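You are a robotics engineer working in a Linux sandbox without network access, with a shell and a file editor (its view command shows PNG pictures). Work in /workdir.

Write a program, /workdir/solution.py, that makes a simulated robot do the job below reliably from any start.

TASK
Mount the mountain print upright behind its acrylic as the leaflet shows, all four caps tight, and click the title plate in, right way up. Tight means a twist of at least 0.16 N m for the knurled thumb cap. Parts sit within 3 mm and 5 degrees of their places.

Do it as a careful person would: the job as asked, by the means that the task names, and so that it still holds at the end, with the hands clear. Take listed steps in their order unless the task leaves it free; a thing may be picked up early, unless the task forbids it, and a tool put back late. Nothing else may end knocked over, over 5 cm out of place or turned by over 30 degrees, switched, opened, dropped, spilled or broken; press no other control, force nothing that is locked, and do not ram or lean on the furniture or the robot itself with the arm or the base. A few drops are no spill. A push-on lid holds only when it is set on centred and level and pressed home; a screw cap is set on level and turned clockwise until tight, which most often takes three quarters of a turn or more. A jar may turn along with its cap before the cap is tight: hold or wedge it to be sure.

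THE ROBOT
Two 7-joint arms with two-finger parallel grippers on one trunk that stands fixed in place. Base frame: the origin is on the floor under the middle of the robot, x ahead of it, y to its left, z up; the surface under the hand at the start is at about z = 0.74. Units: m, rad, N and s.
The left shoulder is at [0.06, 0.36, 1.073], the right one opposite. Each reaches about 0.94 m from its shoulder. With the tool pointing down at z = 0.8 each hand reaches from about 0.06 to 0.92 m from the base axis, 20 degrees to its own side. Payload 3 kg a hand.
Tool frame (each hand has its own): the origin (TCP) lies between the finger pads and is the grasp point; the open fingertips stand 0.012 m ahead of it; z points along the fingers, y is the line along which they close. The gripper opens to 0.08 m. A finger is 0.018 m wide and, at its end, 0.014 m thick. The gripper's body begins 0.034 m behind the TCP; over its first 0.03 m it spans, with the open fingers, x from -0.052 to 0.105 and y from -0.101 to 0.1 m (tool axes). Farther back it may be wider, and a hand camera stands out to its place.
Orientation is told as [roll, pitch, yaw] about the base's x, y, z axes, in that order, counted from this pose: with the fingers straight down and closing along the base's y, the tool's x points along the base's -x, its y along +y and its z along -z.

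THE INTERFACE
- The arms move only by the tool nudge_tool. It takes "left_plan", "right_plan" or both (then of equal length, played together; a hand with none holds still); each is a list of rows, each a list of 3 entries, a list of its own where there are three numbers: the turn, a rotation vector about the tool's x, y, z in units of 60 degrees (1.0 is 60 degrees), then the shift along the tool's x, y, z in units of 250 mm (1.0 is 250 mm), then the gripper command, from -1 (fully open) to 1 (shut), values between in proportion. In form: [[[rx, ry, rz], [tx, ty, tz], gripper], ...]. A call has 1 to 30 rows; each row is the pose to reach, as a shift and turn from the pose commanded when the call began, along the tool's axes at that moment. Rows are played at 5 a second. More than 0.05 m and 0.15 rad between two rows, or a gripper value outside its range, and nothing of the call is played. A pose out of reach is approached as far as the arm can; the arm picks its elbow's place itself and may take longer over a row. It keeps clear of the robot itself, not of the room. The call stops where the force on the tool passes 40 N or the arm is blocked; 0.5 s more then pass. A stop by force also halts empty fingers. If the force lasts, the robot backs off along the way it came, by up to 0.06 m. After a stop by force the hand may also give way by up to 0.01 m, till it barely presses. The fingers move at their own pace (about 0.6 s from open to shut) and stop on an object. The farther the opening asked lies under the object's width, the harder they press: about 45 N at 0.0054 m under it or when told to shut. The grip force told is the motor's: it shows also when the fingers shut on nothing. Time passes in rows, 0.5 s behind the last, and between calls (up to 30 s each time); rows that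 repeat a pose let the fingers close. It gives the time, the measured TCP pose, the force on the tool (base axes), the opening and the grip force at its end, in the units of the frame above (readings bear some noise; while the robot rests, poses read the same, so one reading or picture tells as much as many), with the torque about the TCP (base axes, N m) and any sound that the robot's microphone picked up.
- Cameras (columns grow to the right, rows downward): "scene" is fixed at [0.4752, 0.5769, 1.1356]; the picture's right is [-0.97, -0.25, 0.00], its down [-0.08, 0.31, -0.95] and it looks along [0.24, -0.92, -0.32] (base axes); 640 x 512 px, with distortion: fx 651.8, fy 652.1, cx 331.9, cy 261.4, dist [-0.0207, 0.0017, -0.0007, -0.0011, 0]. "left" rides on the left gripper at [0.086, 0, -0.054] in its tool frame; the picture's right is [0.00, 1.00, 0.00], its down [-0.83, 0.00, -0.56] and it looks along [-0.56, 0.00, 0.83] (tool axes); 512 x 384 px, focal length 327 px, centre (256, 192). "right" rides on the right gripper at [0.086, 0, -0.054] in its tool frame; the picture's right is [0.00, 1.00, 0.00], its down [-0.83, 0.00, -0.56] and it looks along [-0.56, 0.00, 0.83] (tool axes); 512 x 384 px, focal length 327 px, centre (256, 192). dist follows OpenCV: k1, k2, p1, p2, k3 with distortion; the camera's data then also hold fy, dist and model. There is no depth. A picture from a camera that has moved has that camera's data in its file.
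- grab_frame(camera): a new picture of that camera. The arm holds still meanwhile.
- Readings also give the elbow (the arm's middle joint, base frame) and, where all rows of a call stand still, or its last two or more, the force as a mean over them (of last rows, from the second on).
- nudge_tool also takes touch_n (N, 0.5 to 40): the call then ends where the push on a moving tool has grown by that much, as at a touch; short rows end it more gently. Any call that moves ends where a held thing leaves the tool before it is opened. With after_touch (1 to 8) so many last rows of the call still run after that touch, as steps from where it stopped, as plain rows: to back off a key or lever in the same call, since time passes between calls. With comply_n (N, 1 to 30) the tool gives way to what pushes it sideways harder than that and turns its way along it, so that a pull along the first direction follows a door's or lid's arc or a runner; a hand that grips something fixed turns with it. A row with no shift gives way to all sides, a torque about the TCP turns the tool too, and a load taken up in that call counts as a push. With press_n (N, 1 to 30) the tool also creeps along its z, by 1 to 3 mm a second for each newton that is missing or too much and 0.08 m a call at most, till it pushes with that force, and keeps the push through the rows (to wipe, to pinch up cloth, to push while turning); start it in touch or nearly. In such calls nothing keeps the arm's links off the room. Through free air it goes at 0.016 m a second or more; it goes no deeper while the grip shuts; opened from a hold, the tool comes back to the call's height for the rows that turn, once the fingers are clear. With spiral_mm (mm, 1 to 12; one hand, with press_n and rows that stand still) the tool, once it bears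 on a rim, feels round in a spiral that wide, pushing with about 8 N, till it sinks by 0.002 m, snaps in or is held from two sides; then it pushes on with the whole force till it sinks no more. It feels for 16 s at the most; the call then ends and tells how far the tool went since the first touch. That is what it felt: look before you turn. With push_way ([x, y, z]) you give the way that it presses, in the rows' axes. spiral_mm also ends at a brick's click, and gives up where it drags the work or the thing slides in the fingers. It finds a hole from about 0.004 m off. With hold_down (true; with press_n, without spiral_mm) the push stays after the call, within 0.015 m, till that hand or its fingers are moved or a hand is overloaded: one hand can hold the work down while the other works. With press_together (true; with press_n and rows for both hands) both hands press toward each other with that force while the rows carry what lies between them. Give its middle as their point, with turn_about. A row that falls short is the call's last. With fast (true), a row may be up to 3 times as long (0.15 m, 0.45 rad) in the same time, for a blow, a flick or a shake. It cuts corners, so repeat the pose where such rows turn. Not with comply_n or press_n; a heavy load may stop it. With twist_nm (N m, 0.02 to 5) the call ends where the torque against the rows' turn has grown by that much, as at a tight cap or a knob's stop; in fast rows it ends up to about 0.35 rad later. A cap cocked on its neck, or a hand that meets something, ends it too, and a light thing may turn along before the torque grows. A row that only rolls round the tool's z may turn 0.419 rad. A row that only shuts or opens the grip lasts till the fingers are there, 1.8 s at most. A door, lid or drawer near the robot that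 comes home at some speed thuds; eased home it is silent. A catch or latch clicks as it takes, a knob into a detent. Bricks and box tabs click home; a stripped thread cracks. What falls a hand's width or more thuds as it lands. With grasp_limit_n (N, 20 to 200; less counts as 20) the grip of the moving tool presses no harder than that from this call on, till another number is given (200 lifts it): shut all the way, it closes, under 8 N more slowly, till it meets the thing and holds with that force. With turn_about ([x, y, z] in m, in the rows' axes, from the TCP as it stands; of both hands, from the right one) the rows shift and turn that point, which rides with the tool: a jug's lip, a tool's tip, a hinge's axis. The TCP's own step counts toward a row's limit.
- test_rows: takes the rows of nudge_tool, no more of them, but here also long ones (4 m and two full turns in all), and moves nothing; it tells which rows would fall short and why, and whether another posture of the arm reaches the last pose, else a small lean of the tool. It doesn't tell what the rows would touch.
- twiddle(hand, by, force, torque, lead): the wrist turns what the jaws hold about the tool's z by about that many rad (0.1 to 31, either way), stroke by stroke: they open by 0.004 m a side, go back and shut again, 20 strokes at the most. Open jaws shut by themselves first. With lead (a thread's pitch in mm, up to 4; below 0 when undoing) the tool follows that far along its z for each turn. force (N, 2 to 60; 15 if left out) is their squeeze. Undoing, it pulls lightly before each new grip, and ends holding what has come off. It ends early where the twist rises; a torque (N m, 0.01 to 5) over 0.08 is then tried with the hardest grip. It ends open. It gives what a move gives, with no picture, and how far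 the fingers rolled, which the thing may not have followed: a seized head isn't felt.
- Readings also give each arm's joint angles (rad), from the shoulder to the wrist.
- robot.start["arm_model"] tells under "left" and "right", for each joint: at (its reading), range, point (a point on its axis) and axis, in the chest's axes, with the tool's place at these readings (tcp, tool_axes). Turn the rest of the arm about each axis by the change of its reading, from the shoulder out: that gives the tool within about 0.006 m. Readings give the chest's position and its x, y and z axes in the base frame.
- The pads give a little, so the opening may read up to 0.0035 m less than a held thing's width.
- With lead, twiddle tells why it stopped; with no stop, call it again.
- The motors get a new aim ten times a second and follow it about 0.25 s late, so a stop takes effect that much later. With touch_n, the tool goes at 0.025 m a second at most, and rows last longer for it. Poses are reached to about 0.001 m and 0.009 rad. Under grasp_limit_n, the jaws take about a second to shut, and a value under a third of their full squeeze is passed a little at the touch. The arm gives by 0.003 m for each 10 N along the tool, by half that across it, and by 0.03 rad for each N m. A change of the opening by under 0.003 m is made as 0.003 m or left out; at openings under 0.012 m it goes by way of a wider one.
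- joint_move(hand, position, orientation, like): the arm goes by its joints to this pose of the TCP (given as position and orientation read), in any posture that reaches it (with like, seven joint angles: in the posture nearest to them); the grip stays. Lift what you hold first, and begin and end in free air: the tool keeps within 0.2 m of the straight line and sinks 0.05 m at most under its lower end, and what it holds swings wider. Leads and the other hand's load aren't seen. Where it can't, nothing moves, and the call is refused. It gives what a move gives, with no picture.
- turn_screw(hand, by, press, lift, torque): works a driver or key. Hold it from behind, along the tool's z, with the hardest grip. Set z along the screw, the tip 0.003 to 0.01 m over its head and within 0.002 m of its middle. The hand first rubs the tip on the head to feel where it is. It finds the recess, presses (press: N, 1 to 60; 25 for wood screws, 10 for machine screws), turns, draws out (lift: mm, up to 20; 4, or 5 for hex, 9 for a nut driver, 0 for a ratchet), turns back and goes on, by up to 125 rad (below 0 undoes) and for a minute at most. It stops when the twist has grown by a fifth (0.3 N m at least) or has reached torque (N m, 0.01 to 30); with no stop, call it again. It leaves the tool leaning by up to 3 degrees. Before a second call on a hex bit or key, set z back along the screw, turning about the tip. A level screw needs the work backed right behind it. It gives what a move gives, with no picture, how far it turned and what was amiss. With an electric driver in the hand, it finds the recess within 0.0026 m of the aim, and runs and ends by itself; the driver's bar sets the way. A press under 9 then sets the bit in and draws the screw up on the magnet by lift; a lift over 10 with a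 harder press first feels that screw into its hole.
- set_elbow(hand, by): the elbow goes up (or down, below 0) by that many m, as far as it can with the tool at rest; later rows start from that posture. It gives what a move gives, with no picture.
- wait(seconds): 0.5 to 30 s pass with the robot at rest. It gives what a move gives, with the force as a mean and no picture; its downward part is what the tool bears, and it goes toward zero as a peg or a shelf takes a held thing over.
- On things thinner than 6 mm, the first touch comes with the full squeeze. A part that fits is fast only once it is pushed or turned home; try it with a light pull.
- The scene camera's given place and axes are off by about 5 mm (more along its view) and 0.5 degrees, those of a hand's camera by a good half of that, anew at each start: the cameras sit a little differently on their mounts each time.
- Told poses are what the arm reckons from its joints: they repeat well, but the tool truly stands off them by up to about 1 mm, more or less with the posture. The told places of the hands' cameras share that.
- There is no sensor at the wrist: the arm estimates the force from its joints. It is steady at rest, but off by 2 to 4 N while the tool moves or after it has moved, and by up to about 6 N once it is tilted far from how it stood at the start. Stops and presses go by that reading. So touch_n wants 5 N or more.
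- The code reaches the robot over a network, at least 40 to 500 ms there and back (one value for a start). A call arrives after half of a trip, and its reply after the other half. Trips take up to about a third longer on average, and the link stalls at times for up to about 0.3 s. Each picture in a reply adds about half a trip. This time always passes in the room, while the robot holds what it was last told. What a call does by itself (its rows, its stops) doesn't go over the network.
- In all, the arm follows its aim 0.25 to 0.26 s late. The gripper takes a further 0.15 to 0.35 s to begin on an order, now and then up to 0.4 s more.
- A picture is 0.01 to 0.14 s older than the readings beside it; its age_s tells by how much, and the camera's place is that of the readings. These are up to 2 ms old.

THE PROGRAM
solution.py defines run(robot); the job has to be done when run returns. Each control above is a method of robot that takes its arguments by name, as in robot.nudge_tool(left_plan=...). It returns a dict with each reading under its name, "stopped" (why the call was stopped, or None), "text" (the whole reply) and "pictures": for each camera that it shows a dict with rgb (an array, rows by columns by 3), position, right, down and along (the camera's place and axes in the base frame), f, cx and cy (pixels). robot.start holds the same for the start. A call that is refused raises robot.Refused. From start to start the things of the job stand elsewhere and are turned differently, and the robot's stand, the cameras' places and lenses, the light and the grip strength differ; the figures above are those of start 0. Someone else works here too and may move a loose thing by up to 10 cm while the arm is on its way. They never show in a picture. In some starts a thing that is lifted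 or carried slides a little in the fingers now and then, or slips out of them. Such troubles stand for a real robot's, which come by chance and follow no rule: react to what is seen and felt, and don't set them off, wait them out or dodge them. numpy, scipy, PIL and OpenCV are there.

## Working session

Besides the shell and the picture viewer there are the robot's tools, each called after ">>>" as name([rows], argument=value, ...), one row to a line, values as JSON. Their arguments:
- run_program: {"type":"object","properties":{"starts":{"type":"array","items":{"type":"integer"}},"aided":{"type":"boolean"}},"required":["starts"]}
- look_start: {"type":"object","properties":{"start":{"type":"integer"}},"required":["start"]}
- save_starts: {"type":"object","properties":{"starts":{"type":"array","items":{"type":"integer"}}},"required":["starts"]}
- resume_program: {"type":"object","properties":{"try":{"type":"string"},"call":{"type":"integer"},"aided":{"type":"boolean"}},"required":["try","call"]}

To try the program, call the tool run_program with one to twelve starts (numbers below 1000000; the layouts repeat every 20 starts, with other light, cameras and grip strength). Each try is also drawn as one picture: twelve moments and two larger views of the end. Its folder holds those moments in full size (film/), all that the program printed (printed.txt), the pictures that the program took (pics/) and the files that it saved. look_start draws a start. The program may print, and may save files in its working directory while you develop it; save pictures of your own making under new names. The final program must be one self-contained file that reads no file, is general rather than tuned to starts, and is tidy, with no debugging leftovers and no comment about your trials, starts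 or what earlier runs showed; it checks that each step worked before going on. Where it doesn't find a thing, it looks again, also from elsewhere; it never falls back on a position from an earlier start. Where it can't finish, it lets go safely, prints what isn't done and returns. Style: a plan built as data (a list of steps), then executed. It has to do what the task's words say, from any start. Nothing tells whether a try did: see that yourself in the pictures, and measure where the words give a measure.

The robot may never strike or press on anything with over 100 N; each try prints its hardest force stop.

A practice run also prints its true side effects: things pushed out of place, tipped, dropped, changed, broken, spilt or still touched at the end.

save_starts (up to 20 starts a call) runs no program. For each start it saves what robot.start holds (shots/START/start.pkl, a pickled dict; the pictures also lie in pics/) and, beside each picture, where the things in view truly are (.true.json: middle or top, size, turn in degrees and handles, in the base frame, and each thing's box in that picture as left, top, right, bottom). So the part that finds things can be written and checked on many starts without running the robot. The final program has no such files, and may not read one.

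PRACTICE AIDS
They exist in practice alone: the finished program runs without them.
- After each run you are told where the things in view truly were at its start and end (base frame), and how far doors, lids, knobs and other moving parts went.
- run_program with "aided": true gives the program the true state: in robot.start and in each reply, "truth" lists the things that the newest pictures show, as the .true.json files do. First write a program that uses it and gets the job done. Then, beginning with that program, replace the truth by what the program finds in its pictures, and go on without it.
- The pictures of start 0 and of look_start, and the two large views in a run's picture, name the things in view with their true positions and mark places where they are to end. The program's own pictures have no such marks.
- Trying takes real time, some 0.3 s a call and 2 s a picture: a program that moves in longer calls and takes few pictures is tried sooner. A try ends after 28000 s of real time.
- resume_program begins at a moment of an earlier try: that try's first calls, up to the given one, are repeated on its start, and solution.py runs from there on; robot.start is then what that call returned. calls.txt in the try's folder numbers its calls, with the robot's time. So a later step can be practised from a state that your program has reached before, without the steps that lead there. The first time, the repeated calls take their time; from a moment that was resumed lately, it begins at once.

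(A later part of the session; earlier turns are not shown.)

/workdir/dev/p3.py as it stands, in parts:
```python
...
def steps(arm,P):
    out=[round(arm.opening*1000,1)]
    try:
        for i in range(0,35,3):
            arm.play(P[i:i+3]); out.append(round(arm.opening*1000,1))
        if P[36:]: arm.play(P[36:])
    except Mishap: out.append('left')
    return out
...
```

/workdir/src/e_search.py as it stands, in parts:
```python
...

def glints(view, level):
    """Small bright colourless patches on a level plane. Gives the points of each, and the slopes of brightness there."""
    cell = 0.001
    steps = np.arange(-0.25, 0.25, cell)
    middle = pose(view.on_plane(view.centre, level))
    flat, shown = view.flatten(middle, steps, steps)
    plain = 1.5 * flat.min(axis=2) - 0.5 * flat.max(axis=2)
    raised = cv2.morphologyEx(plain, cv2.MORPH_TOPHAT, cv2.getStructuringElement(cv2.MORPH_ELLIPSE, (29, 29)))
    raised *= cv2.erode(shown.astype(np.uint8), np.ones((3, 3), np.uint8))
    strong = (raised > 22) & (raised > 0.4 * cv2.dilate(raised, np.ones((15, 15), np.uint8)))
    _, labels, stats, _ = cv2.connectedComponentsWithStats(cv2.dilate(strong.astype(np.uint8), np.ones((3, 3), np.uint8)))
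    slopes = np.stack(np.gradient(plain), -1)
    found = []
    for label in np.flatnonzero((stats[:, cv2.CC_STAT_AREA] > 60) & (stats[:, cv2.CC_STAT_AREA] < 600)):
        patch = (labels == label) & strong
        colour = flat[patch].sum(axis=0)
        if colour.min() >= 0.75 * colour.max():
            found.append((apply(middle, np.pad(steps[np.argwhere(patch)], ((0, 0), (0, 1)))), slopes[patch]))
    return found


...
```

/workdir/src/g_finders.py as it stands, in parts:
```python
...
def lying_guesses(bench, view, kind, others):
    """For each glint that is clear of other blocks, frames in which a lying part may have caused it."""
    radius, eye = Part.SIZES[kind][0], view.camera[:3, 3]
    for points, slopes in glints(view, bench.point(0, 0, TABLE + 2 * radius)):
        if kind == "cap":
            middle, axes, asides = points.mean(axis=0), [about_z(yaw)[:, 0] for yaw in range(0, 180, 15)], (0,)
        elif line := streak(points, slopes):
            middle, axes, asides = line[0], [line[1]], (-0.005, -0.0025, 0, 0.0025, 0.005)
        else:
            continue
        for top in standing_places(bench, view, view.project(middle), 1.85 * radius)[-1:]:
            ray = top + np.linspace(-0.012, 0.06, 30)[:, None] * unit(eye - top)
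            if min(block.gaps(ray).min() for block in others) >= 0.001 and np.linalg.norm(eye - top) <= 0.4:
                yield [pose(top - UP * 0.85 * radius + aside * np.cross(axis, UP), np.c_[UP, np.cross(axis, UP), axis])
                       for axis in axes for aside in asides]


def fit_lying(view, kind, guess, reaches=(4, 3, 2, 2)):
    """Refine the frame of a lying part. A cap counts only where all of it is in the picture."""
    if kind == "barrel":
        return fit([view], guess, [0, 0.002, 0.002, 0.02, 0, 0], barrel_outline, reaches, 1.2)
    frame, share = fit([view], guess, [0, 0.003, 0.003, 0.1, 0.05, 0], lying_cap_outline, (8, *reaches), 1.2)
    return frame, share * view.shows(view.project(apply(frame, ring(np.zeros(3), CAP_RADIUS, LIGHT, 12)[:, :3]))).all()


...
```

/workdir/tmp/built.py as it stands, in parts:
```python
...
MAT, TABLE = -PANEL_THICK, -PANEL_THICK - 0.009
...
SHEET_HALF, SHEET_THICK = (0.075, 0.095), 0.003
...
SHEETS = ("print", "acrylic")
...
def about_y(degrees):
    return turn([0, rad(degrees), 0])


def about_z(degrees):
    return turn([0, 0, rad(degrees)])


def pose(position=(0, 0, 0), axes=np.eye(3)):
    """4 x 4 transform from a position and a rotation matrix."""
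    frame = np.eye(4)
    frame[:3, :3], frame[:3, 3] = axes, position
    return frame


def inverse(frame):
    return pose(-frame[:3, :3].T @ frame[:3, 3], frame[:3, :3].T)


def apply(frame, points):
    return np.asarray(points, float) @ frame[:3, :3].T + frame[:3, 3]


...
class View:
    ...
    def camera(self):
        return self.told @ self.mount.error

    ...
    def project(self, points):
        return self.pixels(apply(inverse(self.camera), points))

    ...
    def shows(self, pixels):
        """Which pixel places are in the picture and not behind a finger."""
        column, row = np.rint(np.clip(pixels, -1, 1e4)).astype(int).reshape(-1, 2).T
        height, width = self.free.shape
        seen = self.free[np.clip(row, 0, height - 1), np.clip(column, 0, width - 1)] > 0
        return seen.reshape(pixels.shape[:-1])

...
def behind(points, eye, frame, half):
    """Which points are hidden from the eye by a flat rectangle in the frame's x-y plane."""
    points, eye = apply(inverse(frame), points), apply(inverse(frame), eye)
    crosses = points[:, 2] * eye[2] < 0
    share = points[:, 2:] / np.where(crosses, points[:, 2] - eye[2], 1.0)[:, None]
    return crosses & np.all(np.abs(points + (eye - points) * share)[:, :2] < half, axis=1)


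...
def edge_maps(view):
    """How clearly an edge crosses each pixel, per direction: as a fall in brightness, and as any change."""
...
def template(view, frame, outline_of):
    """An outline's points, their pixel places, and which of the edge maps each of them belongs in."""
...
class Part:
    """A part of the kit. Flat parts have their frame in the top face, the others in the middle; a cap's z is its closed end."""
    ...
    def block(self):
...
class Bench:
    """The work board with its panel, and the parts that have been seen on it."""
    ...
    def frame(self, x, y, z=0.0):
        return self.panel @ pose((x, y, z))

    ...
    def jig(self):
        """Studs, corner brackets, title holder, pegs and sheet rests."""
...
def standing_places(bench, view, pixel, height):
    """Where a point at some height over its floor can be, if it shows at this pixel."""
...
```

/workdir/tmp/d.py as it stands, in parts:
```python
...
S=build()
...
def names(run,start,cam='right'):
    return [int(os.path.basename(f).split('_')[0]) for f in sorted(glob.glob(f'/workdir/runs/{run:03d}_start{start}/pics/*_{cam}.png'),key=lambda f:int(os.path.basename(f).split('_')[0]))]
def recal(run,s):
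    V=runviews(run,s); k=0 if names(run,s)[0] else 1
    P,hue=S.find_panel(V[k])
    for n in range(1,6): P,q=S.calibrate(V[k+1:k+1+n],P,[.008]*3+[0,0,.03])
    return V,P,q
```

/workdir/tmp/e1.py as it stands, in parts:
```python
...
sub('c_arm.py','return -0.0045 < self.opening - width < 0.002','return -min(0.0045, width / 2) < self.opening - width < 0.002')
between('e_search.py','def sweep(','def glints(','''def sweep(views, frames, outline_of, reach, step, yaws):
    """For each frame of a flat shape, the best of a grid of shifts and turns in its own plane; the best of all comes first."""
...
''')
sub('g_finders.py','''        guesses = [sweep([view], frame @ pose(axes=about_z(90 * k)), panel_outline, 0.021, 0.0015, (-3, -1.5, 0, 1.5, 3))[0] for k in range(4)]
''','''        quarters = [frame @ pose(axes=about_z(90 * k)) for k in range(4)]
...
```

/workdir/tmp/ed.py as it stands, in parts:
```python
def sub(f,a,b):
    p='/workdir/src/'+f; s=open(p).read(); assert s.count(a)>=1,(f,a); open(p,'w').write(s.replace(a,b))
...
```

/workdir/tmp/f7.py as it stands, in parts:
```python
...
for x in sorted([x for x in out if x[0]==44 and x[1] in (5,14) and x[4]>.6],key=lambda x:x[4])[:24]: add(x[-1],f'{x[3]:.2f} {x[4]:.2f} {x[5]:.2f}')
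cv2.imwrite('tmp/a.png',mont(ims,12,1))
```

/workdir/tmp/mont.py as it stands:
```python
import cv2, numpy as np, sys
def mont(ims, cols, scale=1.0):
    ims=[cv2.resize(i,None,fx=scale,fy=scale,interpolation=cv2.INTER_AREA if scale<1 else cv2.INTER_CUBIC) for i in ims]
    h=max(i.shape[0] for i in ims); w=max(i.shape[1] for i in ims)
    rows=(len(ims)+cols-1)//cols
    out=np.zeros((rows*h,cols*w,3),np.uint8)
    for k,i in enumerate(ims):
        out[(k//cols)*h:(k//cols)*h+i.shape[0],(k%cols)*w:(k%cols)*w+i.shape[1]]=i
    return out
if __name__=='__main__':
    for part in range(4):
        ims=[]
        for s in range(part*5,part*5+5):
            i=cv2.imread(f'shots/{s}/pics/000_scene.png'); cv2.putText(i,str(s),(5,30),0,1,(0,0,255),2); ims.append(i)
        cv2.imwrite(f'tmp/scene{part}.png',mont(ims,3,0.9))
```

>>> run_program(starts=[1,5,7,10,14,19], aided=true)

```text
start 1: the program ran to its end; ended at 1033 s after 674 calls; force stops 0; side effects: none; picture: runs/046_start1/film.png
truly, at the start (base frame, m): spacer barrel middle [0.66, 0.006, 0.759], turned 166.0 degrees; spacer barrel middle [0.675, -0.18, 0.759], turned 75.0 degrees; spacer barrel middle [0.654, -0.123, 0.759], turned -143.0 degrees; spacer barrel middle [0.77, -0.141, 0.759], turned -4.0 degrees; mountain print middle [0.755, -0.037, 0.775], turned -90.0 degrees; acrylic cover middle [0.755, -0.617, 0.775], turned -90.0 degrees; knurled thumb cap middle [0.595, -0.527, 0.755], turned -90.0 degrees; knurled thumb cap middle [0.614, -0.59, 0.755], turned -152.0 degrees; knurled thumb cap middle [0.595, -0.647, 0.755], turned -90.0 degrees; knurled thumb cap middle [0.595, -0.707, 0.755], turned -90.0 degrees; title plate middle [0.585, -0.426, 0.757], turned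 87.0 degrees; standoff job board middle [0.705, -0.327, 0.757], turned -90.0 degrees
truly, at the end (base frame, m): spacer barrel middle [0.684, -0.408, 0.777], turned 128.0 degrees; spacer barrel middle [0.684, -0.248, 0.777], turned -172.0 degrees; spacer barrel middle [0.804, -0.247, 0.777], turned -19.0 degrees; mountain print middle [0.745, -0.326, 0.788], turned -90.0 degrees; acrylic cover middle [0.745, -0.326, 0.791], turned -90.0 degrees; knurled thumb cap middle [0.804, -0.247, 0.803], turned -60.0 degrees; knurled thumb cap middle [0.684, -0.247, 0.803], turned 130.0 degrees; knurled thumb cap middle [0.804, -0.407, 0.803], turned -58.0 degrees; knurled thumb cap middle [0.684, -0.407, 0.803], turned -50.0 degrees; title plate middle [0.639, -0.327, 0.768], turned -90.0 degrees; standoff job board middle [0.705, -0.327, 0.757], turned -90.0 degrees; studded oak panel middle [0.724, -0.327, 0.775], turned -90.0 degrees
The frame is assembled.
{'STOP': 3, 'DETOUR': 2, 'MISHAP': 6, 'SPIRAL': 1, 'SLID': 1, 'SOUND': 1}

start 5: the program ran to its end; ended at 1282 s after 676 calls; force stops 0; side effects: none; picture: runs/046_start5/film.png
truly, at the start (base frame, m): spacer barrel middle [0.561, -0.217, 0.759], turned -163.0 degrees; spacer barrel middle [0.517, -0.046, 0.759], turned -180.0 degrees; spacer barrel middle [0.653, 0.067, 0.75], turned -143.0 degrees; spacer barrel middle [0.467, -0.029, 0.748], turned -97.0 degrees; mountain print middle [0.705, -0.087, 0.775], turned -90.0 degrees; acrylic cover middle [0.705, -0.667, 0.775], turned -90.0 degrees; knurled thumb cap middle [0.545, -0.577, 0.755], turned -90.0 degrees; knurled thumb cap middle [0.545, -0.637, 0.755], turned -90.0 degrees; knurled thumb cap middle [0.554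, -0.683, 0.755], turned -42.0 degrees; knurled thumb cap middle [0.545, -0.757, 0.755], turned -90.0 degrees; title plate middle [0.52, -0.377, 0.759], turned -90.0 degrees; standoff job board middle [0.655, -0.377, 0.757], turned -90.0 degrees; studded oak panel middle [0.675, -0.377, 0.775], turned -90.0 degrees
truly, at the end (base frame, m): spacer barrel middle [0.753, -0.298, 0.777], turned -172.0 degrees; spacer barrel middle [0.633, -0.458, 0.777], turned 160.0 degrees; spacer barrel middle [0.633, -0.298, 0.777], turned -96.0 degrees; mountain print middle [0.694, -0.377, 0.788], turned -90.0 degrees; acrylic cover middle [0.694, -0.377, 0.791], turned -90.0 degrees; knurled thumb cap middle [0.753, -0.298, 0.803], turned -24.0 degrees; knurled thumb cap middle [0.753, -0.458, 0.803], turned -64.0 degrees; knurled thumb cap middle [0.633, -0.298, 0.803], turned 4.0 degrees; knurled thumb cap middle [0.633, -0.458, 0.803], turned -60.0 degrees; title plate middle [0.588, -0.378, 0.768], turned -90.0 degrees; studded oak panel middle [0.673, -0.378, 0.775], turned -90.0 degrees; standoff job board middle [0.654, -0.377, 0.757], turned -90.0 degrees
The frame is assembled.
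{'STOP': 1, 'DETOUR': 2, 'MISHAP': 3, 'SPIRAL': 5, 'SOUND': 1}

start 7: the program ran to its end; ended at 1106 s after 765 calls; force stops 0; side effects: none; picture: runs/046_start7/film.png
truly, at the start (base frame, m): spacer barrel middle [0.656, -0.179, 0.759], turned -76.0 degrees; spacer barrel middle [0.492, -0.099, 0.759], turned 5.0 degrees; spacer barrel middle [0.538, -0.193, 0.759], turned -39.0 degrees; spacer barrel middle [0.518, 0.084, 0.759], turned -45.0 degrees; mountain print middle [0.705, -0.037, 0.775], turned -90.0 degrees; acrylic cover middle [0.705, -0.617, 0.775], turned -90.0 degrees; knurled thumb cap middle [0.545, -0.527, 0.755], turned -90.0 degrees; knurled thumb cap middle [0.537, -0.6, 0.755], turned -179.0 degrees; knurled thumb cap middle [0.545, -0.647, 0.755], turned -90.0 degrees; knurled thumb cap middle [0.545, -0.707, 0.755], turned -90.0 degrees; title plate middle [0.52, -0.327, 0.759], turned -90.0 degrees; studded oak panel middle [0.675, -0.327, 0.775], turned -90.0 degrees; standoff job board middle [0.655, -0.327, 0.757], turned -90.0 degrees
truly, at the end (base frame, m): spacer barrel middle [0.753, -0.246, 0.777], turned -88.0 degrees; spacer barrel middle [0.633, -0.246, 0.777], turned -4.0 degrees; spacer barrel middle [0.634, -0.405, 0.777], turned -90.0 degrees; mountain print middle [0.695, -0.325, 0.788], turned -90.0 degrees; acrylic cover middle [0.694, -0.325, 0.791], turned -90.0 degrees; knurled thumb cap middle [0.754, -0.245, 0.803], turned -97.0 degrees; knurled thumb cap middle [0.634, -0.245, 0.803], turned -132.0 degrees; knurled thumb cap middle [0.754, -0.405, 0.803], turned -66.0 degrees; knurled thumb cap middle [0.634, -0.405, 0.803], turned -55.0 degrees; title plate middle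 [0.589, -0.325, 0.768], turned -90.0 degrees; studded oak panel middle [0.674, -0.325, 0.775], turned -90.0 degrees; standoff job board middle [0.655, -0.326, 0.757], turned -90.0 degrees
The frame is assembled.
{'DETOUR': 2, 'MISHAP': 4, 'SPIRAL': 1, 'SOUND': 1}

start 10: the program ran to its end; ended at 1328 s after 739 calls; force stops 0; side effects: none; picture: runs/046_start10/film.png
truly, at the start (base frame, m): spacer barrel middle [0.496, -0.008, 0.759], turned 82.0 degrees; spacer barrel middle [0.618, -0.239, 0.759], turned 105.0 degrees; spacer barrel middle [0.614, 0.076, 0.748], turned 8.0 degrees; spacer barrel middle [0.492, -0.471, 0.759], turned 41.0 degrees; mountain print middle [0.705, -0.087, 0.775], turned -90.0 degrees; acrylic cover middle [0.705, -0.667, 0.775], turned -90.0 degrees; knurled thumb cap middle [0.545, -0.577, 0.755], turned -90.0 degrees; knurled thumb cap middle [0.545, -0.637, 0.755], turned -90.0 degrees; knurled thumb cap middle [0.533, -0.689, 0.755], turned 0.0 degrees; knurled thumb cap middle [0.545, -0.757, 0.755], turned -90.0 degrees; title plate middle [0.543, -0.367, 0.756], turned 88.0 degrees
truly, at the end (base frame, m): spacer barrel middle [0.636, -0.297, 0.777], turned 52.0 degrees; spacer barrel middle [0.755, -0.296, 0.777], turned 104.0 degrees; spacer barrel middle [0.636, -0.457, 0.777], turned -7.0 degrees; mountain print middle [0.696, -0.376, 0.788], turned -90.0 degrees; acrylic cover middle [0.696, -0.376, 0.791], turned -90.0 degrees; knurled thumb cap middle [0.755, -0.296, 0.803], turned -67.0 degrees; knurled thumb cap middle [0.635, -0.297, 0.803], turned 29.0 degrees; knurled thumb cap middle [0.756, -0.456, 0.803], turned 24.0 degrees; knurled thumb cap middle [0.636, -0.457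, 0.803], turned -79.0 degrees; title plate middle [0.591, -0.377, 0.768], turned -90.0 degrees; studded oak panel middle [0.676, -0.377, 0.775], turned -90.0 degrees; standoff job board middle [0.655, -0.377, 0.757], turned -90.0 degrees
The frame is assembled.
{'DETOUR': 3, 'MISHAP': 4, 'SPIRAL': 1, 'SLID': 1, 'SOUND': 1}

start 14: the program ran to its end; ended at 1170 s after 745 calls; force stops 0; side effects: none; picture: runs/046_start14/film.png
truly, at the start (base frame, m): spacer barrel middle [0.491, 0.067, 0.759], turned 166.0 degrees; spacer barrel middle [0.558, -0.148, 0.759], turned 138.0 degrees; spacer barrel middle [0.802, -0.055, 0.759], turned 166.0 degrees; spacer barrel middle [0.601, -0.081, 0.759], turned 35.0 degrees; mountain print middle [0.705, -0.037, 0.775], turned -90.0 degrees; acrylic cover middle [0.705, -0.617, 0.775], turned -90.0 degrees; knurled thumb cap middle [0.527, -0.509, 0.755], turned -69.0 degrees; knurled thumb cap middle [0.545, -0.587, 0.755], turned -90.0 degrees; knurled thumb cap middle [0.545, -0.647, 0.755], turned -90.0 degrees; knurled thumb cap middle [0.545, -0.707, 0.755], turned -90.0 degrees; title plate middle [0.52, -0.327, 0.759], turned -90.0 degrees
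truly, at the end (base frame, m): spacer barrel middle [0.633, -0.406, 0.777], turned 111.0 degrees; spacer barrel middle [0.753, -0.246, 0.777], turned 144.0 degrees; spacer barrel middle [0.633, -0.246, 0.777], turned 19.0 degrees; mountain print middle [0.694, -0.326, 0.788], turned -90.0 degrees; acrylic cover middle [0.694, -0.326, 0.791], turned -90.0 degrees; knurled thumb cap middle [0.753, -0.246, 0.803], turned -68.0 degrees; knurled thumb cap middle [0.612, -0.301, 0.779], turned -87.0 degrees; knurled thumb cap middle [0.753, -0.406, 0.803], turned -39.0 degrees; knurled thumb cap middle [0.633, -0.247, 0.803], turned -44.0 degrees; title plate middle [0.588, -0.327, 0.768], turned -90.0 degrees; studded oak panel middle [0.673, -0.327, 0.775], turned -90.0 degrees; standoff job board middle [0.654, -0.328, 0.757], turned -90.0 degrees
FAILED mount_cap no loose cap was found
The frame is assembled.
{'DETOUR': 5, 'MISHAP': 2, 'SPIRAL': 3, 'SLID': 5, 'REFUSED': 1, 'SOUND': 1}

start 19: the program ran to its end; ended at 1353 s after 788 calls; force stops 0; side effects: none; picture: runs/046_start19/film.png
truly, at the start (base frame, m): spacer barrel middle [0.755, 0.087, 0.759], turned -158.0 degrees; spacer barrel middle [0.624, 0.019, 0.759], turned 88.0 degrees; spacer barrel middle [0.628, 0.067, 0.759], turned -124.0 degrees; spacer barrel middle [0.758, -0.15, 0.759], turned -52.0 degrees; mountain print middle [0.805, -0.037, 0.775], turned -90.0 degrees; acrylic cover middle [0.805, -0.617, 0.775], turned -90.0 degrees; knurled thumb cap middle [0.645, -0.527, 0.755], turned -90.0 degrees; knurled thumb cap middle [0.645, -0.587, 0.755], turned -90.0 degrees; knurled thumb cap middle [0.645, -0.647, 0.755], turned -90.0 degrees; knurled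 thumb cap middle [0.645, -0.707, 0.755], turned -90.0 degrees; title plate middle [0.62, -0.327, 0.759], turned -90.0 degrees; standoff job board middle [0.755, -0.327, 0.757], turned -90.0 degrees; studded oak panel middle [0.775, -0.327, 0.775], turned -90.0 degrees
truly, at the end (base frame, m): spacer barrel middle [0.734, -0.407, 0.777], turned 169.0 degrees; spacer barrel middle [0.735, -0.247, 0.777], turned -154.0 degrees; spacer barrel middle [0.854, -0.247, 0.777], turned -68.0 degrees; mountain print middle [0.795, -0.327, 0.788], turned -90.0 degrees; acrylic cover middle [0.795, -0.327, 0.791], turned -90.0 degrees; knurled thumb cap middle [0.855, -0.247, 0.803], turned -24.0 degrees; knurled thumb cap middle [0.708, -0.286, 0.779], turned 98.0 degrees; knurled thumb cap middle [0.855, -0.407, 0.803], turned -67.0 degrees; knurled thumb cap middle [0.645, -0.707, 0.755], turned -90.0 degrees; title plate middle [0.689, -0.326, 0.768], turned -90.0 degrees; standoff job board middle [0.755, -0.327, 0.757], turned -90.0 degrees; studded oak panel middle [0.774, -0.327, 0.775], turned -90.0 degrees
FAILED mount_cap there is no room to grasp a cap
FAILED mount_cap there is no room to grasp a cap
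The frame is assembled.
{'DETOUR': 7, 'MISHAP': 17, 'SPIRAL': 2, 'SLID': 1, 'HIGH': 1, 'SOUND': 1}
```

```bash
cd /workdir; for s in 1 5 7 10 14 19; do echo "== $s"; sed -n '/screw a cap tight on the top left/,/click the title/p' runs/046_start$s/log.txt | grep -E "^cap|PUT|DROPPED|MISHAP|FAILED|--- real|##|STOP|HIGH" | sed 's/screw a cap tight on the//' | cut -c1-130; done
```

```text
== 1
##  top left stud 484.3
cap [-0.129 -0.199 -0.011] 180
STOP 512.6 right stopped in row 6 (right hand): the held thing left the tool; the commanded pose is now the measured one [ 0.593 -
MISHAP a part slipped out of the fingers
cap [-0.128 -0.2   -0.011] 0
##  top right stud 566.5
  PUT tilt 107 lean 49 [-0.129 -0.25  -0.002] ([-0.125, -0.247, -0.005], -89.0, 90)
--- real
cap [-0.127 -0.319 -0.011] 0
DROPPED cap 10 20 ([-0.006, -0.179, -0.011], -73.0, 0)
MISHAP dropped on purpose
cap [-0.008 -0.179 -0.011] 0
##  bottom left stud 686.6
cap [-0.126 -0.246 -0.006] 92
  PUT tilt 34 lean 13 [-0.13  -0.25  -0.005] ([-0.128, -0.244, -0.011], 88.0, 0)
cap [-0.129 -0.243 -0.011] 0
DROPPED cap 12 21 ([-0.076, -0.018, 0.007], 115.0, 0)
MISHAP dropped on purpose
cap [-0.077 -0.018  0.007] 0
##  bottom right stud 805.2
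cap [-0.127 -0.379 -0.011] 0
DROPPED cap 12 20 ([-0.066, -0.181, -0.011], -69.0, 0)
MISHAP dropped on purpose
cap [-0.067 -0.18  -0.011] 0
STOP 875.9 right stopped in row 6 (right hand): the held thing left the tool; the commanded pose is now the measured one [ 0.655 -
MISHAP a part slipped out of the fingers
cap [-0.065 -0.179 -0.011] 0
## click the title plate in 925.9
== 5
##  top left stud 588.6
cap [-0.129 -0.199 -0.011] 180
  PUT tilt 107 lean 49 [-0.13  -0.19  -0.003] ([-0.13, -0.195, -0.005], -114.0, 84)
cap [-0.131 -0.195 -0.006] 93
  PUT tilt 24 lean 46 [-0.129 -0.19  -0.005] ([-0.127, -0.192, -0.011], -141.0, 180)
cap [-0.127 -0.191 -0.011] 0
  PUT tilt 0 lean 0 [-0.13 -0.19 -0.01] ([-0.13, -0.19, -0.011], -142.0, 180)
--- real
cap [-0.129 -0.19  -0.011] 180
  PUT tilt 107 lean 49 [-0.13  -0.19  -0.003] ([-0.123, -0.19, -0.005], -108.0, 84)
cap [-0.122 -0.189 -0.006] 89
  PUT tilt 24 lean 41 [-0.13  -0.19  -0.005] ([-0.128, -0.192, -0.011], -52.0, 0)
cap [-0.128 -0.191 -0.011] 0
##  top right stud 836.5
STOP 876.0 right stopped in row 5 (right hand): the held thing left the tool; the commanded pose is now the measured one [ 0.546 -
MISHAP a part slipped out of the fingers
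cap [-0.134 -0.256 -0.011] 0
##  bottom left stud 951.7
cap [-0.124 -0.305 -0.011] 0
DROPPED cap 14 24 ([-0.071, -0.054, 0.007], -12.0, 0)
MISHAP dropped on purpose
cap [-0.071 -0.053  0.007] 0
##  bottom right stud 1054.5
cap [-0.133 -0.38  -0.011] 0
DROPPED cap 8 20 ([-0.089, -0.24, -0.011], -76.0, 0)
MISHAP dropped on purpose
cap [-0.089 -0.239 -0.011] 0
## click the title plate in 1169.3
== 7
##  top left stud 479.2
cap [-0.13  -0.2   -0.011] 180
  PUT tilt 107 lean 49 [-0.129 -0.19  -0.002] ([-0.129, -0.196, -0.006], -118.0, 84)
cap [-0.13  -0.195 -0.006] 92
  PUT tilt 24 lean 44 [-0.13  -0.19  -0.005] ([-0.128, -0.191, -0.012], -141.0, 180)
cap [-0.128 -0.191 -0.011] 0
  PUT tilt 0 lean 0 [-0.129 -0.19  -0.01 ] ([-0.129, -0.19, -0.012], -142.0, 180)
--- real
cap [-0.129 -0.189 -0.011] 180
  PUT tilt 107 lean 49 [-0.13  -0.191 -0.003] ([-0.128, -0.199, -0.006], -119.0, 84)
cap [-0.128 -0.2   -0.006] 90
  PUT tilt 24 lean 41 [-0.129 -0.191 -0.006] ([-0.128, -0.191, -0.012], -97.0, 0)
cap [-0.128 -0.191 -0.011] 0
##  top right stud 659.2
  PUT tilt 107 lean 49 [-0.13  -0.25  -0.003] ([-0.127, -0.249, -0.006], -135.0, 84)
--- real
cap [-0.131 -0.32  -0.011] 0
DROPPED cap 10 20 ([-0.007, -0.18, -0.012], -67.0, 0)
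MISHAP dropped on purpose
cap [-0.007 -0.179 -0.011] 0
##  bottom left stud 766.4
cap [-0.129 -0.247 -0.006] 91
  PUT tilt 24 lean 44 [-0.13  -0.25  -0.005] ([-0.126, -0.251, -0.012], -49.0, 180)
cap [-0.126 -0.251 -0.011] 180
  PUT tilt 107 lean 49 [-0.13  -0.249 -0.004] ([-0.125, -0.256, -0.006], -104.0, 84)
cap [-0.124 -0.255 -0.006] 89
  PUT tilt 24 lean 45 [-0.13  -0.25  -0.006] ([-0.127, -0.251, -0.012], -158.0, 0)
cap [-0.128 -0.25  -0.011] 0
DROPPED cap 12 22 ([-0.073, -0.057, 0.006], -147.0, 0)
MISHAP dropped on purpose
cap [-0.073 -0.057  0.007] 0
##  bottom right stud 932.1
cap [-0.132 -0.38  -0.011] 0
DROPPED cap 11 20 ([-0.073, -0.183, -0.012], -70.0, 0)
MISHAP dropped on purpose
cap [-0.073 -0.183 -0.011] 0
## click the title plate in 1012.4
== 10
##  top left stud 563.6
cap [-0.13  -0.2   -0.011] 180
  PUT tilt 107 lean 49 [-0.13  -0.19  -0.003] ([-0.131, -0.196, -0.006], -116.0, 84)
cap [-0.131 -0.197 -0.006] 92
  PUT tilt 24 lean 44 [-0.129 -0.19  -0.005] ([-0.128, -0.191, -0.012], -142.0, 180)
cap [-0.127 -0.191 -0.011] 0
  PUT tilt 0 lean 0 [-0.13  -0.189 -0.01 ] ([-0.131, -0.189, -0.012], -142.0, 180)
--- real
cap [-0.13  -0.19  -0.011] 180
  PUT tilt 107 lean 49 [-0.13  -0.19  -0.003] ([-0.129, -0.198, -0.006], -119.0, 84)
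cap [-0.128 -0.199 -0.006] 89
  PUT tilt 24 lean 45 [-0.13  -0.19  -0.006] ([-0.129, -0.191, -0.012], -97.0, 0)
cap [-0.129 -0.191 -0.011] 0
##  top right stud 786.5
  PUT tilt 107 lean 49 [-0.13  -0.25  -0.003] ([-0.129, -0.247, -0.006], -63.0, 84)
--- real
cap [-0.143 -0.312 -0.011] 0
DROPPED cap 14 21 ([0.03, -0.132, -0.012], 24.0, 0)
MISHAP dropped on purpose
cap [ 0.031 -0.132 -0.011] 0
##  bottom left stud 925.2
cap [-0.13  -0.247 -0.006] 88
  PUT tilt 24 lean 24 [-0.129 -0.25  -0.006] ([-0.127, -0.25, -0.012], 16.0, 0)
cap [-0.127 -0.25  -0.011] 0
DROPPED cap 12 22 ([-0.073, -0.028, 0.006], 13.0, 0)
MISHAP dropped on purpose
cap [-0.072 -0.028  0.007] 0
##  bottom right stud 1062.0
cap [-0.132 -0.38  -0.011] 0
MISHAP the cap is not where it was seen
cap [-0.088 -0.299 -0.011] 0
## click the title plate in 1161.8
== 14
##  top left stud 468.6
cap [-0.147 -0.18  -0.011] 180
  PUT tilt 107 lean 49 [-0.15  -0.189 -0.003] ([-0.147, -0.191, -0.006], -118.0, 84)
cap [-0.148 -0.19  -0.006] 92
  PUT tilt 24 lean 44 [-0.15  -0.19  -0.005] ([-0.147, -0.191, -0.012], -141.0, 180)
cap [-0.147 -0.19  -0.011] 0
  PUT tilt 0 lean 1 [-0.15 -0.19 -0.01] ([-0.149, -0.191, -0.012], -142.0, 180)
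--- real
cap [-0.15  -0.19  -0.011] 180
  PUT tilt 107 lean 49 [-0.15  -0.19  -0.003] ([-0.148, -0.198, -0.006], -123.0, 84)
cap [-0.148 -0.2   -0.006] 91
  PUT tilt 24 lean 44 [-0.15  -0.191 -0.005] ([-0.148, -0.192, -0.012], -98.0, 0)
cap [-0.148 -0.191 -0.011] 0
##  top right stud 676.6
  PUT tilt 107 lean 49 [-0.129 -0.25  -0.002] ([-0.127, -0.255, -0.006], -87.0, 84)
--- real
cap [-0.131 -0.318 -0.011] 0
DROPPED cap 11 20 ([0.007, -0.162, -0.012], -70.0, 0)
MISHAP dropped on purpose
cap [ 0.007 -0.162 -0.011] 0
##  bottom left stud 797.7
cap [-0.128 -0.254 -0.006] 92
  PUT tilt 24 lean 44 [-0.129 -0.25  -0.005] ([-0.127, -0.25, -0.012], -113.0, 180)
cap [-0.127 -0.25  -0.011] 180
  PUT tilt 107 lean 49 [-0.129 -0.249 -0.003] ([-0.124, -0.249, -0.006], -86.0, 84)
cap [-0.123 -0.249 -0.006] 90
  PUT tilt 24 lean 41 [-0.13  -0.25  -0.005] ([-0.128, -0.249, -0.012], -68.0, 0)
cap [-0.128 -0.249 -0.011] 0
DROPPED cap 16 22 ([-0.06, 0.023, 0.012], -86.0, 88)
MISHAP dropped on purpose
cap [-0.131 -0.379 -0.011] 0
##  bottom right stud 994.4
FAILED no loose cap was found
## click the title plate in 1080.9
== 19
##  top left stud 515.7
cap [-0.131 -0.199 -0.011] 180
  PUT tilt 107 lean 49 [-0.071 -0.22  -0.003] ([-0.065, -0.221, -0.006], -26.0, 84)
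cap [-0.065 -0.221 -0.006] 91
  PUT tilt 24 lean 48 [-0.07  -0.22  -0.006] ([-0.07, -0.218, -0.012], -52.0, 180)
cap [-0.068 -0.218 -0.011] 0
  PUT tilt 0 lean 1 [-0.07  -0.22  -0.011] ([-0.071, -0.22, -0.012], -52.0, 180)
--- real
cap [-0.07  -0.22  -0.011] 180
  PUT tilt 107 lean 49 [-0.07  -0.22  -0.003] ([-0.07, -0.213, -0.006], -33.0, 84)
cap [-0.069 -0.212 -0.006] 88
  PUT tilt 24 lean 44 [-0.07  -0.22  -0.006] ([-0.07, -0.218, -0.012], -52.0, 0)
cap [-0.069 -0.218 -0.011] 0
##  top right stud 739.3
  PUT tilt 107 lean 49 [-0.13  -0.25  -0.003] ([-0.126, -0.253, -0.006], -58.0, 84)
--- real
cap [-0.131 -0.32  -0.011] 0
DROPPED cap 11 20 ([0.003, -0.168, -0.012], -81.0, 0)
MISHAP dropped on purpose
cap [ 0.003 -0.168 -0.011] 0
##  bottom left stud 878.2
cap [-0.123 -0.253 -0.006] 87
HIGH CARRY
  PUT tilt 24 lean 23 [-0.13  -0.249 -0.007] ([-0.129, -0.251, -0.012], 49.0, 0)
cap [-0.129 -0.251 -0.011] 0
DROPPED cap 16 22 ([-0.067, 0.04, 0.012], 98.0, 84)
MISHAP dropped on purpose
cap [-0.065  0.041  0.012] 91
MISHAP there is no room to grasp a cap
cap [-0.065  0.041  0.012] 91
MISHAP there is no room to grasp a cap
cap [-0.065  0.041  0.012] 92
MISHAP there is no room to grasp a cap
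cap [-0.065  0.041  0.012] 92
MISHAP there is no room to grasp a cap
cap [-0.065  0.04   0.012] 91
MISHAP there is no room to grasp a cap
cap [-0.065  0.04   0.012] 92
MISHAP there is no room to grasp a cap
cap [-0.066  0.041  0.012] 92
MISHAP there is no room to grasp a cap
FAILED there is no room to grasp a cap
##  bottom right stud 1096.3
cap [-0.065  0.041  0.012] 91
MISHAP there is no room to grasp a cap
cap [-0.065  0.041  0.012] 91
MISHAP there is no room to grasp a cap
cap [-0.065  0.041  0.012] 92
MISHAP there is no room to grasp a cap
cap [-0.065  0.041  0.012] 91
MISHAP there is no room to grasp a cap
cap [-0.065  0.04   0.012] 91
MISHAP there is no room to grasp a cap
cap [-0.066  0.04   0.012] 92
MISHAP there is no room to grasp a cap
cap [-0.065  0.041  0.012] 92
MISHAP there is no room to grasp a cap
cap [-0.066  0.041  0.012] 92
MISHAP there is no room to grasp a cap
FAILED there is no room to grasp a cap
## click the title plate in 1248.4
```

```bash
cd /workdir && export PYTHONPATH=$PYTHONPATH:tmp && cat > tmp/f8.py <<'EOF'
from d import *
import time,math
def search(view, maps, place_of, axes, outline_of, least):
    TILE,BORDER=S.TILE,S.BORDER
    scores = np.zeros(view.free.shape, np.float32)
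    for row in range(0, scores.shape[0] - TILE + 1, TILE):
        for column in range(0, scores.shape[1] - TILE + 1, TILE):
            middle = np.array([column, row]) + TILE // 2
            point = place_of(tuple(middle))
            if point is None or not 0.07 < S.apply(S.inverse(view.camera), point)[2] < 0.42:
                continue
            _, pixels, kinds, bins = S.template(view, S.pose(point,axes), outline_of)
            corners = np.clip(np.rint(pixels - middle), -BORDER, BORDER).astype(int) + [column + BORDER, row + BORDER]
            windows = [maps[kind, k, y:y + TILE, x:x + TILE] for kind, k, (x, y) in zip(kinds, bins, corners)]
            scores[row:row + TILE, column:column + TILE] = np.mean(windows, axis=0)
    rows, columns = np.nonzero((scores > least) & (scores == cv2.dilate(scores, np.ones((21, 21), np.uint8))))
    return [(float(scores[r, c]), np.array([c, r], float)) for r, c in zip(rows, columns)]
import functools
ims=[]
for run,s,p,first in [(46,14,(-0.061,0.025,0.012),-42),(46,19,(-0.065,0.041,0.012),-20),(44,5,(-0.076,-0.143,-0.006),-30)]:
    V,P,q=recal(run,s); N=names(run,s); pt=S.apply(P,p)
    b=S.Bench(P,30); b.mounted=[S.Part('acrylic',b.frame(*S.SHEET_SEAT,0.026))]
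    k=0
    for v,n in list(zip(V,N))[first:]:
        px=v.project(pt)
        if not v.shows(px[None])[0] or S.apply(S.inverse(v.camera),pt)[2]<0 or k>=8: continue
        k+=1; t=time.time(); maps=S.edge_maps(v)
        place_of=functools.cache(lambda px: next(iter(S.standing_places(b,v,np.array(px),S.CAP_RADIUS)),None))
        c=[]
        for yaw in range(0,180,15):
            ax=S.about_z(yaw)@S.about_y(-90)
            c+=[(sc,px2,ax) for sc,px2 in search(v,maps,place_of,ax,S.lying_cap_outline,0.35)]
        c.sort(key=lambda x:-x[0])
        good=[(i,round(x[0],2)) for i,x in enumerate(c) if np.linalg.norm(x[1]-px)<10][:1]
        bad=[round(x[0],2) for x in c if np.linalg.norm(x[1]-px)>25][:3]
        print(s,n,round(np.linalg.norm(v.camera[:3,3]-pt),2),good,bad,len(c),round(time.time()-t,1))
        cc=np.clip(px,45,[467,339]).astype(int); im=cv2.resize(v.rgb[cc[1]-45:cc[1]+45,cc[0]-45:cc[0]+45,::-1].astype(np.uint8),(150,150)); cv2.putText(im,f'{s}:{n}',(3,12),0,0.4,(0,0,255),1); ims.append(im)
cv2.imwrite('tmp/a.png',mont(ims,8,1))
EOF
python3 tmp/f8.py
```

```text
14 640 0.13 [(26, 0.37)] [0.67, 0.65, 0.55] 34 1.1
14 646 0.24 [] [0.6, 0.57, 0.54] 71 1.1
14 649 0.27 [(32, 0.44)] [0.74, 0.61, 0.58] 127 1.1
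14 652 0.28 [(12, 0.44)] [0.49, 0.48, 0.48] 65 1.2
14 670 0.12 [(0, 0.58)] [0.5, 0.5, 0.48] 41 1.1
14 684 0.27 [(9, 0.52)] [0.72, 0.61, 0.57] 132 1.1
14 687 0.28 [(7, 0.46)] [0.51, 0.5, 0.49] 78 1.2
14 699 0.34 [(9, 0.47)] [0.56, 0.54, 0.51] 81 1.1
19 750 0.2 [(0, 0.67)] [0.48, 0.47, 0.45] 39 1.0
19 755 0.27 [(0, 0.72)] [0.53, 0.52, 0.52] 112 1.1
19 758 0.28 [(10, 0.44)] [0.5, 0.49, 0.49] 68 1.1
19 761 0.2 [(0, 0.68)] [0.47, 0.46, 0.45] 35 1.1
19 766 0.27 [(0, 0.63)] [0.53, 0.53, 0.53] 117 1.1
19 769 0.28 [(8, 0.46)] [0.51, 0.49, 0.48] 73 1.1
19 772 0.2 [(0, 0.65)] [0.51, 0.49, 0.48] 53 1.0
19 777 0.27 [(0, 0.69)] [0.54, 0.53, 0.52] 102 1.1
5 684 0.4 [(0, 0.81)] [0.56, 0.52, 0.51] 34 0.9
5 696 0.29 [(0, 0.72)] [0.58, 0.57, 0.56] 122 1.1
5 707 0.32 [(0, 0.72)] [0.55, 0.55, 0.53] 100 1.1
5 710 0.32 [(0, 0.66)] [0.64, 0.58, 0.57] 78 1.2
5 714 0.28 [(0, 0.49)] [0.44, 0.43, 0.41] 18 1.2
5 722 0.25 [(0, 0.5)] [0.43, 0.43] 7 1.0
5 743 0.31 [(0, 0.74)] [0.48, 0.47, 0.45] 49 1.1
5 746 0.32 [(0, 0.65)] [0.56, 0.55, 0.54] 88 1.2
```

View /workdir/tmp/a.png

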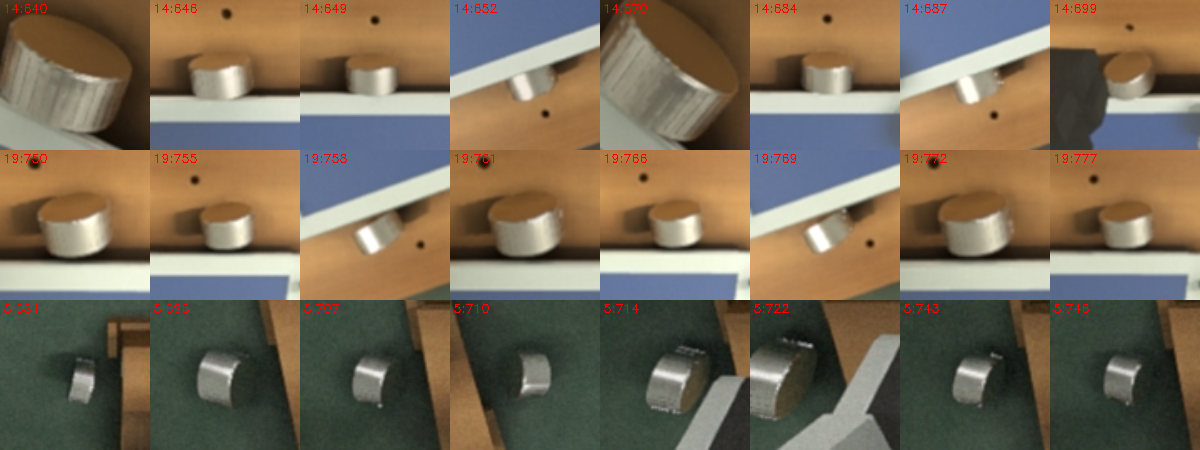

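```bash
cd /workdir && export PYTHONPATH=$PYTHONPATH:tmp && python3 - <<'EOF'
from ed import *
sub('e_search.py','''def glints(view, level):
    """Small bright colourless patches on a level plane. Gives the points of each, and the slopes of brightness there."""''','''def glints(view, level, sheets):
    """Small bright colourless patches on a level plane, but not on the white margins of sheets in these frames.

    Gives the points of each patch, and the slopes of brightness there.
    """''')
sub('e_search.py','''    plain = 1.5 * flat.min(axis=2) - 0.5 * flat.max(axis=2)
''','''    grid = apply(middle, np.stack(np.broadcast_arrays(steps[:, None], steps[None, :], 0.0), -1))
    for sheet in sheets:
        outer, inner = (behind(grid.reshape(-1, 3), view.camera[:3, 3], sheet, np.add(SHEET_HALF, rim)) for rim in (0.003, -0.016))
        shown &= (inner | ~outer).reshape(shown.shape)
    plain = 1.5 * flat.min(axis=2) - 0.5 * flat.max(axis=2)
''')
sub('e_search.py','found.append((apply(middle, np.pad(steps[np.argwhere(patch)], ((0, 0), (0, 1)))), slopes[patch]))','found.append((grid[patch], slopes[patch]))')
sub('g_finders.py','''    for points, slopes in glints(view, bench.point(0, 0, TABLE + 2 * radius)):''','''    sheets = [part.frame for part in bench.mounted if part.kind in SHEETS]
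    for points, slopes in glints(view, bench.point(0, 0, TABLE + 2 * radius), sheets):''')
EOF
cat > tmp/f9.py <<'EOF'
from d import *
ims=[]
for run,s,p,first in [(46,14,(-0.061,0.025,0.012),-42),(46,19,(-0.065,0.041,0.012),-20),(44,14,(-0.070,0.026,0.012),-60)]:
    V,P,q=recal(run,s); N=names(run,s); pt=S.apply(P,p)
    b=S.Bench(P,30); b.mounted=[S.Part('print',b.frame(*S.SHEET_SEAT,0.023)),S.Part('acrylic',b.frame(*S.SHEET_SEAT,0.026))]
    k=0
    for v,n in list(zip(V,N))[first:]:
        px=v.project(pt)
        if not v.shows(px[None])[0] or S.apply(S.inverse(v.camera),pt)[2]<0 or k>=16: continue
        k+=1; out=[]
        for gs in S.lying_guesses(b,v,'cap',b.jig()+[x.block() for x in b.mounted]):
            f,sh=max((S.fit_lying(v,'cap',g) for g in gs),key=lambda r:r[1])
            if sh>0.4: out.append((((f[:3,3]-pt)*1000).round().tolist(),round(float(sh),2)))
        print(s,n,round(np.linalg.norm(v.camera[:3,3]-pt),2),out)
V,P,q=recal(44,17); N=names(44,17); pt=S.apply(P,(0.121,0.214,-0.009))
for v,n in list(zip(V,N))[30:]:
    px=v.project(pt)
    if not (10<px[0]<500 and 10<px[1]<374) or S.apply(S.inverse(v.camera),pt)[2]<0 or len(ims)>=24: continue
    cc=np.clip(px,45,[467,339]).astype(int); im=cv2.resize(v.rgb[cc[1]-45:cc[1]+45,cc[0]-45:cc[0]+45,::-1].astype(np.uint8),(150,150)); cv2.putText(im,f'{n}',(3,12),0,0.4,(0,0,255),1); ims.append(im)
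cv2.imwrite('tmp/a.png',mont(ims,8,1))
EOF
python3 tmp/f9.py; grep -n -E "barrel|FAILED" runs/044_start17/log.txt | cut -c1-120 | head -24
```

```text
14 640 0.13 [([-0.0, -2.0, 0.0], 0.66), ([229.0, 68.0, -27.0], 0.46)]
14 646 0.24 [([-0.0, -2.0, 0.0], 0.72), ([26.0, 54.0, 26.0], 0.5), ([97.0, 55.0, 26.0], 0.47), ([88.0, 17.0, 26.0], 0.45)]
14 649 0.27 [([-2.0, -2.0, 0.0], 0.59), ([24.0, -93.0, 26.0], 0.4), ([98.0, 46.0, 26.0], 0.42), ([100.0, -93.0, 26.0], 0.5), ([132.0, 93.0, -18.0], 0.42), ([88.0, 10.0, 26.0], 0.54)]
14 652 0.28 [([-0.0, -5.0, 0.0], 0.44)]
14 670 0.12 [([-0.0, -2.0, 0.0], 0.71), ([37.0, 140.0, -18.0], 0.46), ([52.0, 102.0, -18.0], 0.4), ([75.0, 159.0, -18.0], 0.43), ([75.0, 125.0, -18.0], 0.44)]
14 684 0.27 [([-3.0, 0.0, 0.0], 0.57), ([98.0, 47.0, 26.0], 0.44), ([96.0, -92.0, 26.0], 0.41), ([131.0, 94.0, -18.0], 0.47), ([88.0, 11.0, 26.0], 0.54), ([183.0, -120.0, -18.0], 0.46)]
14 687 0.28 [([-2.0, -3.0, 0.0], 0.49), ([230.0, 107.0, -27.0], 0.43)]
14 699 0.34 [([-6.0, -117.0, 0.0], 0.41), ([-2.0, 10.0, 0.0], 0.53), ([59.0, 41.0, 26.0], 0.41), ([71.0, 24.0, 26.0], 0.58)]
14 702 0.27 [([0.0, -1.0, 0.0], 0.66), ([36.0, 64.0, 26.0], 0.41), ([269.0, 146.0, -27.0], 0.49)]
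14 717 0.42 [([-83.0, 14.0, -18.0], 0.43), ([7.0, 70.0, 0.0], 0.59)]
14 733 0.25 [([-3.0, 1.0, 0.0], 0.57), ([99.0, -91.0, 26.0], 0.48), ([88.0, 11.0, 26.0], 0.54), ([191.0, -12.0, -18.0], 0.42)]
14 745 0.27 [([-3.0, 1.0, 0.0], 0.54), ([23.0, -93.0, 26.0], 0.41), ([98.0, 47.0, 26.0], 0.47), ([99.0, -92.0, 26.0], 0.44), ([88.0, 11.0, 26.0], 0.51)]
14 748 0.28 [([-4.0, -3.0, 0.0], 0.48)]
14 751 0.24 [([-3.0, 1.0, 0.0], 0.63), ([7.0, -87.0, 26.0], 0.46)]
14 755 0.16 [([-2.0, 2.0, 0.0], 0.67)]
14 759 0.21 [([-105.0, -30.0, -18.0], 0.4)]
19 750 0.2 [([-1.0, -1.0, 0.0], 0.79), ([96.0, 30.0, 26.0], 0.4), ([86.0, -4.0, 26.0], 0.47)]
19 755 0.27 [([-1.0, 1.0, 0.0], 0.78), ([103.0, 26.0, 26.0], 0.44), ([103.0, -109.0, 26.0], 0.43), ([93.0, -19.0, 26.0], 0.5)]
19 758 0.28 [([-1.0, 1.0, 0.0], 0.73), ([2.0, -9.0, 0.0], 0.41)]
19 761 0.2 [([-1.0, -1.0, 0.0], 0.75), ([26.0, 31.0, 26.0], 0.42), ([95.0, 30.0, 26.0], 0.42), ([85.0, -4.0, 26.0], 0.5)]
19 766 0.27 [([-1.0, -1.0, 0.0], 0.76), ([103.0, 27.0, 26.0], 0.43), ([102.0, -111.0, 26.0], 0.45), ([92.0, -8.0, 26.0], 0.52), ([159.0, 72.0, -18.0], 0.42), ([189.0, 53.0, -18.0], 0.48)]
19 769 0.28 [([-1.0, 1.0, 0.0], 0.71)]
19 772 0.2 [([-98.0, -43.0, -18.0], 0.6), ([-1.0, -0.0, 0.0], 0.78), ([28.0, 31.0, 26.0], 0.41), ([96.0, 31.0, 26.0], 0.43), ([85.0, -4.0, 26.0], 0.48)]
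19 777 0.27 [([-1.0, 1.0, 0.0], 0.75), ([102.0, -111.0, 26.0], 0.49), ([92.0, -8.0, 26.0], 0.5)]
19 780 0.28 [([-0.0, 1.0, 0.0], 0.73)]
19 783 0.2 [([-1.0, 0.0, 0.0], 0.79), ([85.0, -4.0, 26.0], 0.47)]
19 789 0.27 [([-1.0, 1.0, 0.0], 0.82), ([103.0, -110.0, 26.0], 0.47), ([92.0, -8.0, 26.0], 0.52), ([188.0, 55.0, -18.0], 0.48)]
19 792 0.28 [([-1.0, 1.0, 0.0], 0.74)]
19 795 0.24 [([-2.0, -0.0, 0.0], 0.91)]
19 799 0.16 [([-2.0, -0.0, 0.0], 0.83)]
19 803 0.2 []
19 808 0.2 [([-6.0, -6.0, 0.0], 0.48)]
14 887 0.13 [([-0.0, -0.0, 0.0], 0.86), ([108.0, -182.0, -18.0], 0.42)]
14 893 0.24 [([-0.0, 0.0, 0.0], 0.84), ([95.0, 9.0, 26.0], 0.51)]
14 895 0.27 [([0.0, -0.0, 0.0], 0.79), ([30.0, -79.0, 26.0], 0.45), ([108.0, 46.0, 26.0], 0.4), ([107.0, -94.0, 26.0], 0.45), ([98.0, 10.0, 26.0], 0.56), ([149.0, 92.0, -18.0], 0.42)]
14 898 0.28 [([-0.0, -0.0, 0.0], 0.78)]
14 910 0.33 [([-1.0, 5.0, 0.0], 0.62), ([15.0, 61.0, 26.0], 0.43), ([73.0, 35.0, 26.0], 0.45), ([80.0, 23.0, 26.0], 0.56)]
14 913 0.27 [([1.0, 0.0, 0.0], 0.89), ([235.0, 251.0, -27.0], 0.42), ([279.0, 144.0, -27.0], 0.45), ([282.0, 249.0, -27.0], 0.47)]
14 927 0.41 [([-1.0, 2.0, 0.0], 0.81)]
14 944 0.24 [([-0.0, -0.0, 0.0], 0.78), ([109.0, -92.0, 26.0], 0.48), ([98.0, -1.0, 26.0], 0.44)]
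14 955 0.27 [([-0.0, -0.0, 0.0], 0.81), ([109.0, -94.0, 26.0], 0.41), ([98.0, 10.0, 26.0], 0.54)]
14 958 0.28 [([-0.0, 0.0, 0.0], 0.86)]
14 961 0.23 [([0.0, -0.0, 0.0], 0.84), ([14.0, 40.0, 26.0], 0.4), ([14.0, -92.0, 26.0], 0.6)]
14 965 0.15 [([-1.0, -2.0, 0.0], 0.59)]
14 969 0.2 [([-0.0, -0.0, 0.0], 0.86)]
14 973 0.19 [([-37.0, -139.0, -18.0], 0.43)]
14 984 0.13 []
14 990 0.25 [([0.0, 0.0, 0.0], 0.88), ([30.0, 44.0, 26.0], 0.42), ([101.0, 43.0, 26.0], 0.41), ([102.0, -91.0, 26.0], 0.46), ([91.0, -1.0, 26.0], 0.49)]
6:## put a barrel on the top left stud 93.9
8:barrel [ 0.105  0.141 -0.008] True
10:DROPPED barrel 4 8 ([0.121, 0.214, -0.012], -18.0, 90)
13:barrel [-0.077  0.395 -0.008] True
19:## put a barrel on the top right stud 190.9
21:barrel [-0.159  0.363 -0.008] True
23:DROPPED barrel 7 30 ([-0.096, 0.245, -0.01], 44.0, 0)
26:barrel [-0.096  0.245 -0.008] True
32:## put a barrel on the bottom left stud 285.2
34:barrel [-0.107  0.446 -0.018] False
36:DROPPED barrel 9 19 ([-0.059, 0.383, -0.012], -177.0, 90)
39:barrel [-0.059  0.383 -0.009] False
41:barrel [-0.09   0.35  -0.009] False
44:barrel [-0.093  0.355 -0.008] True
50:## put a barrel on the bottom right stud 453.1
56:FAILED no loose barrel was found
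57:## lay the print on the barrels 541.1
```

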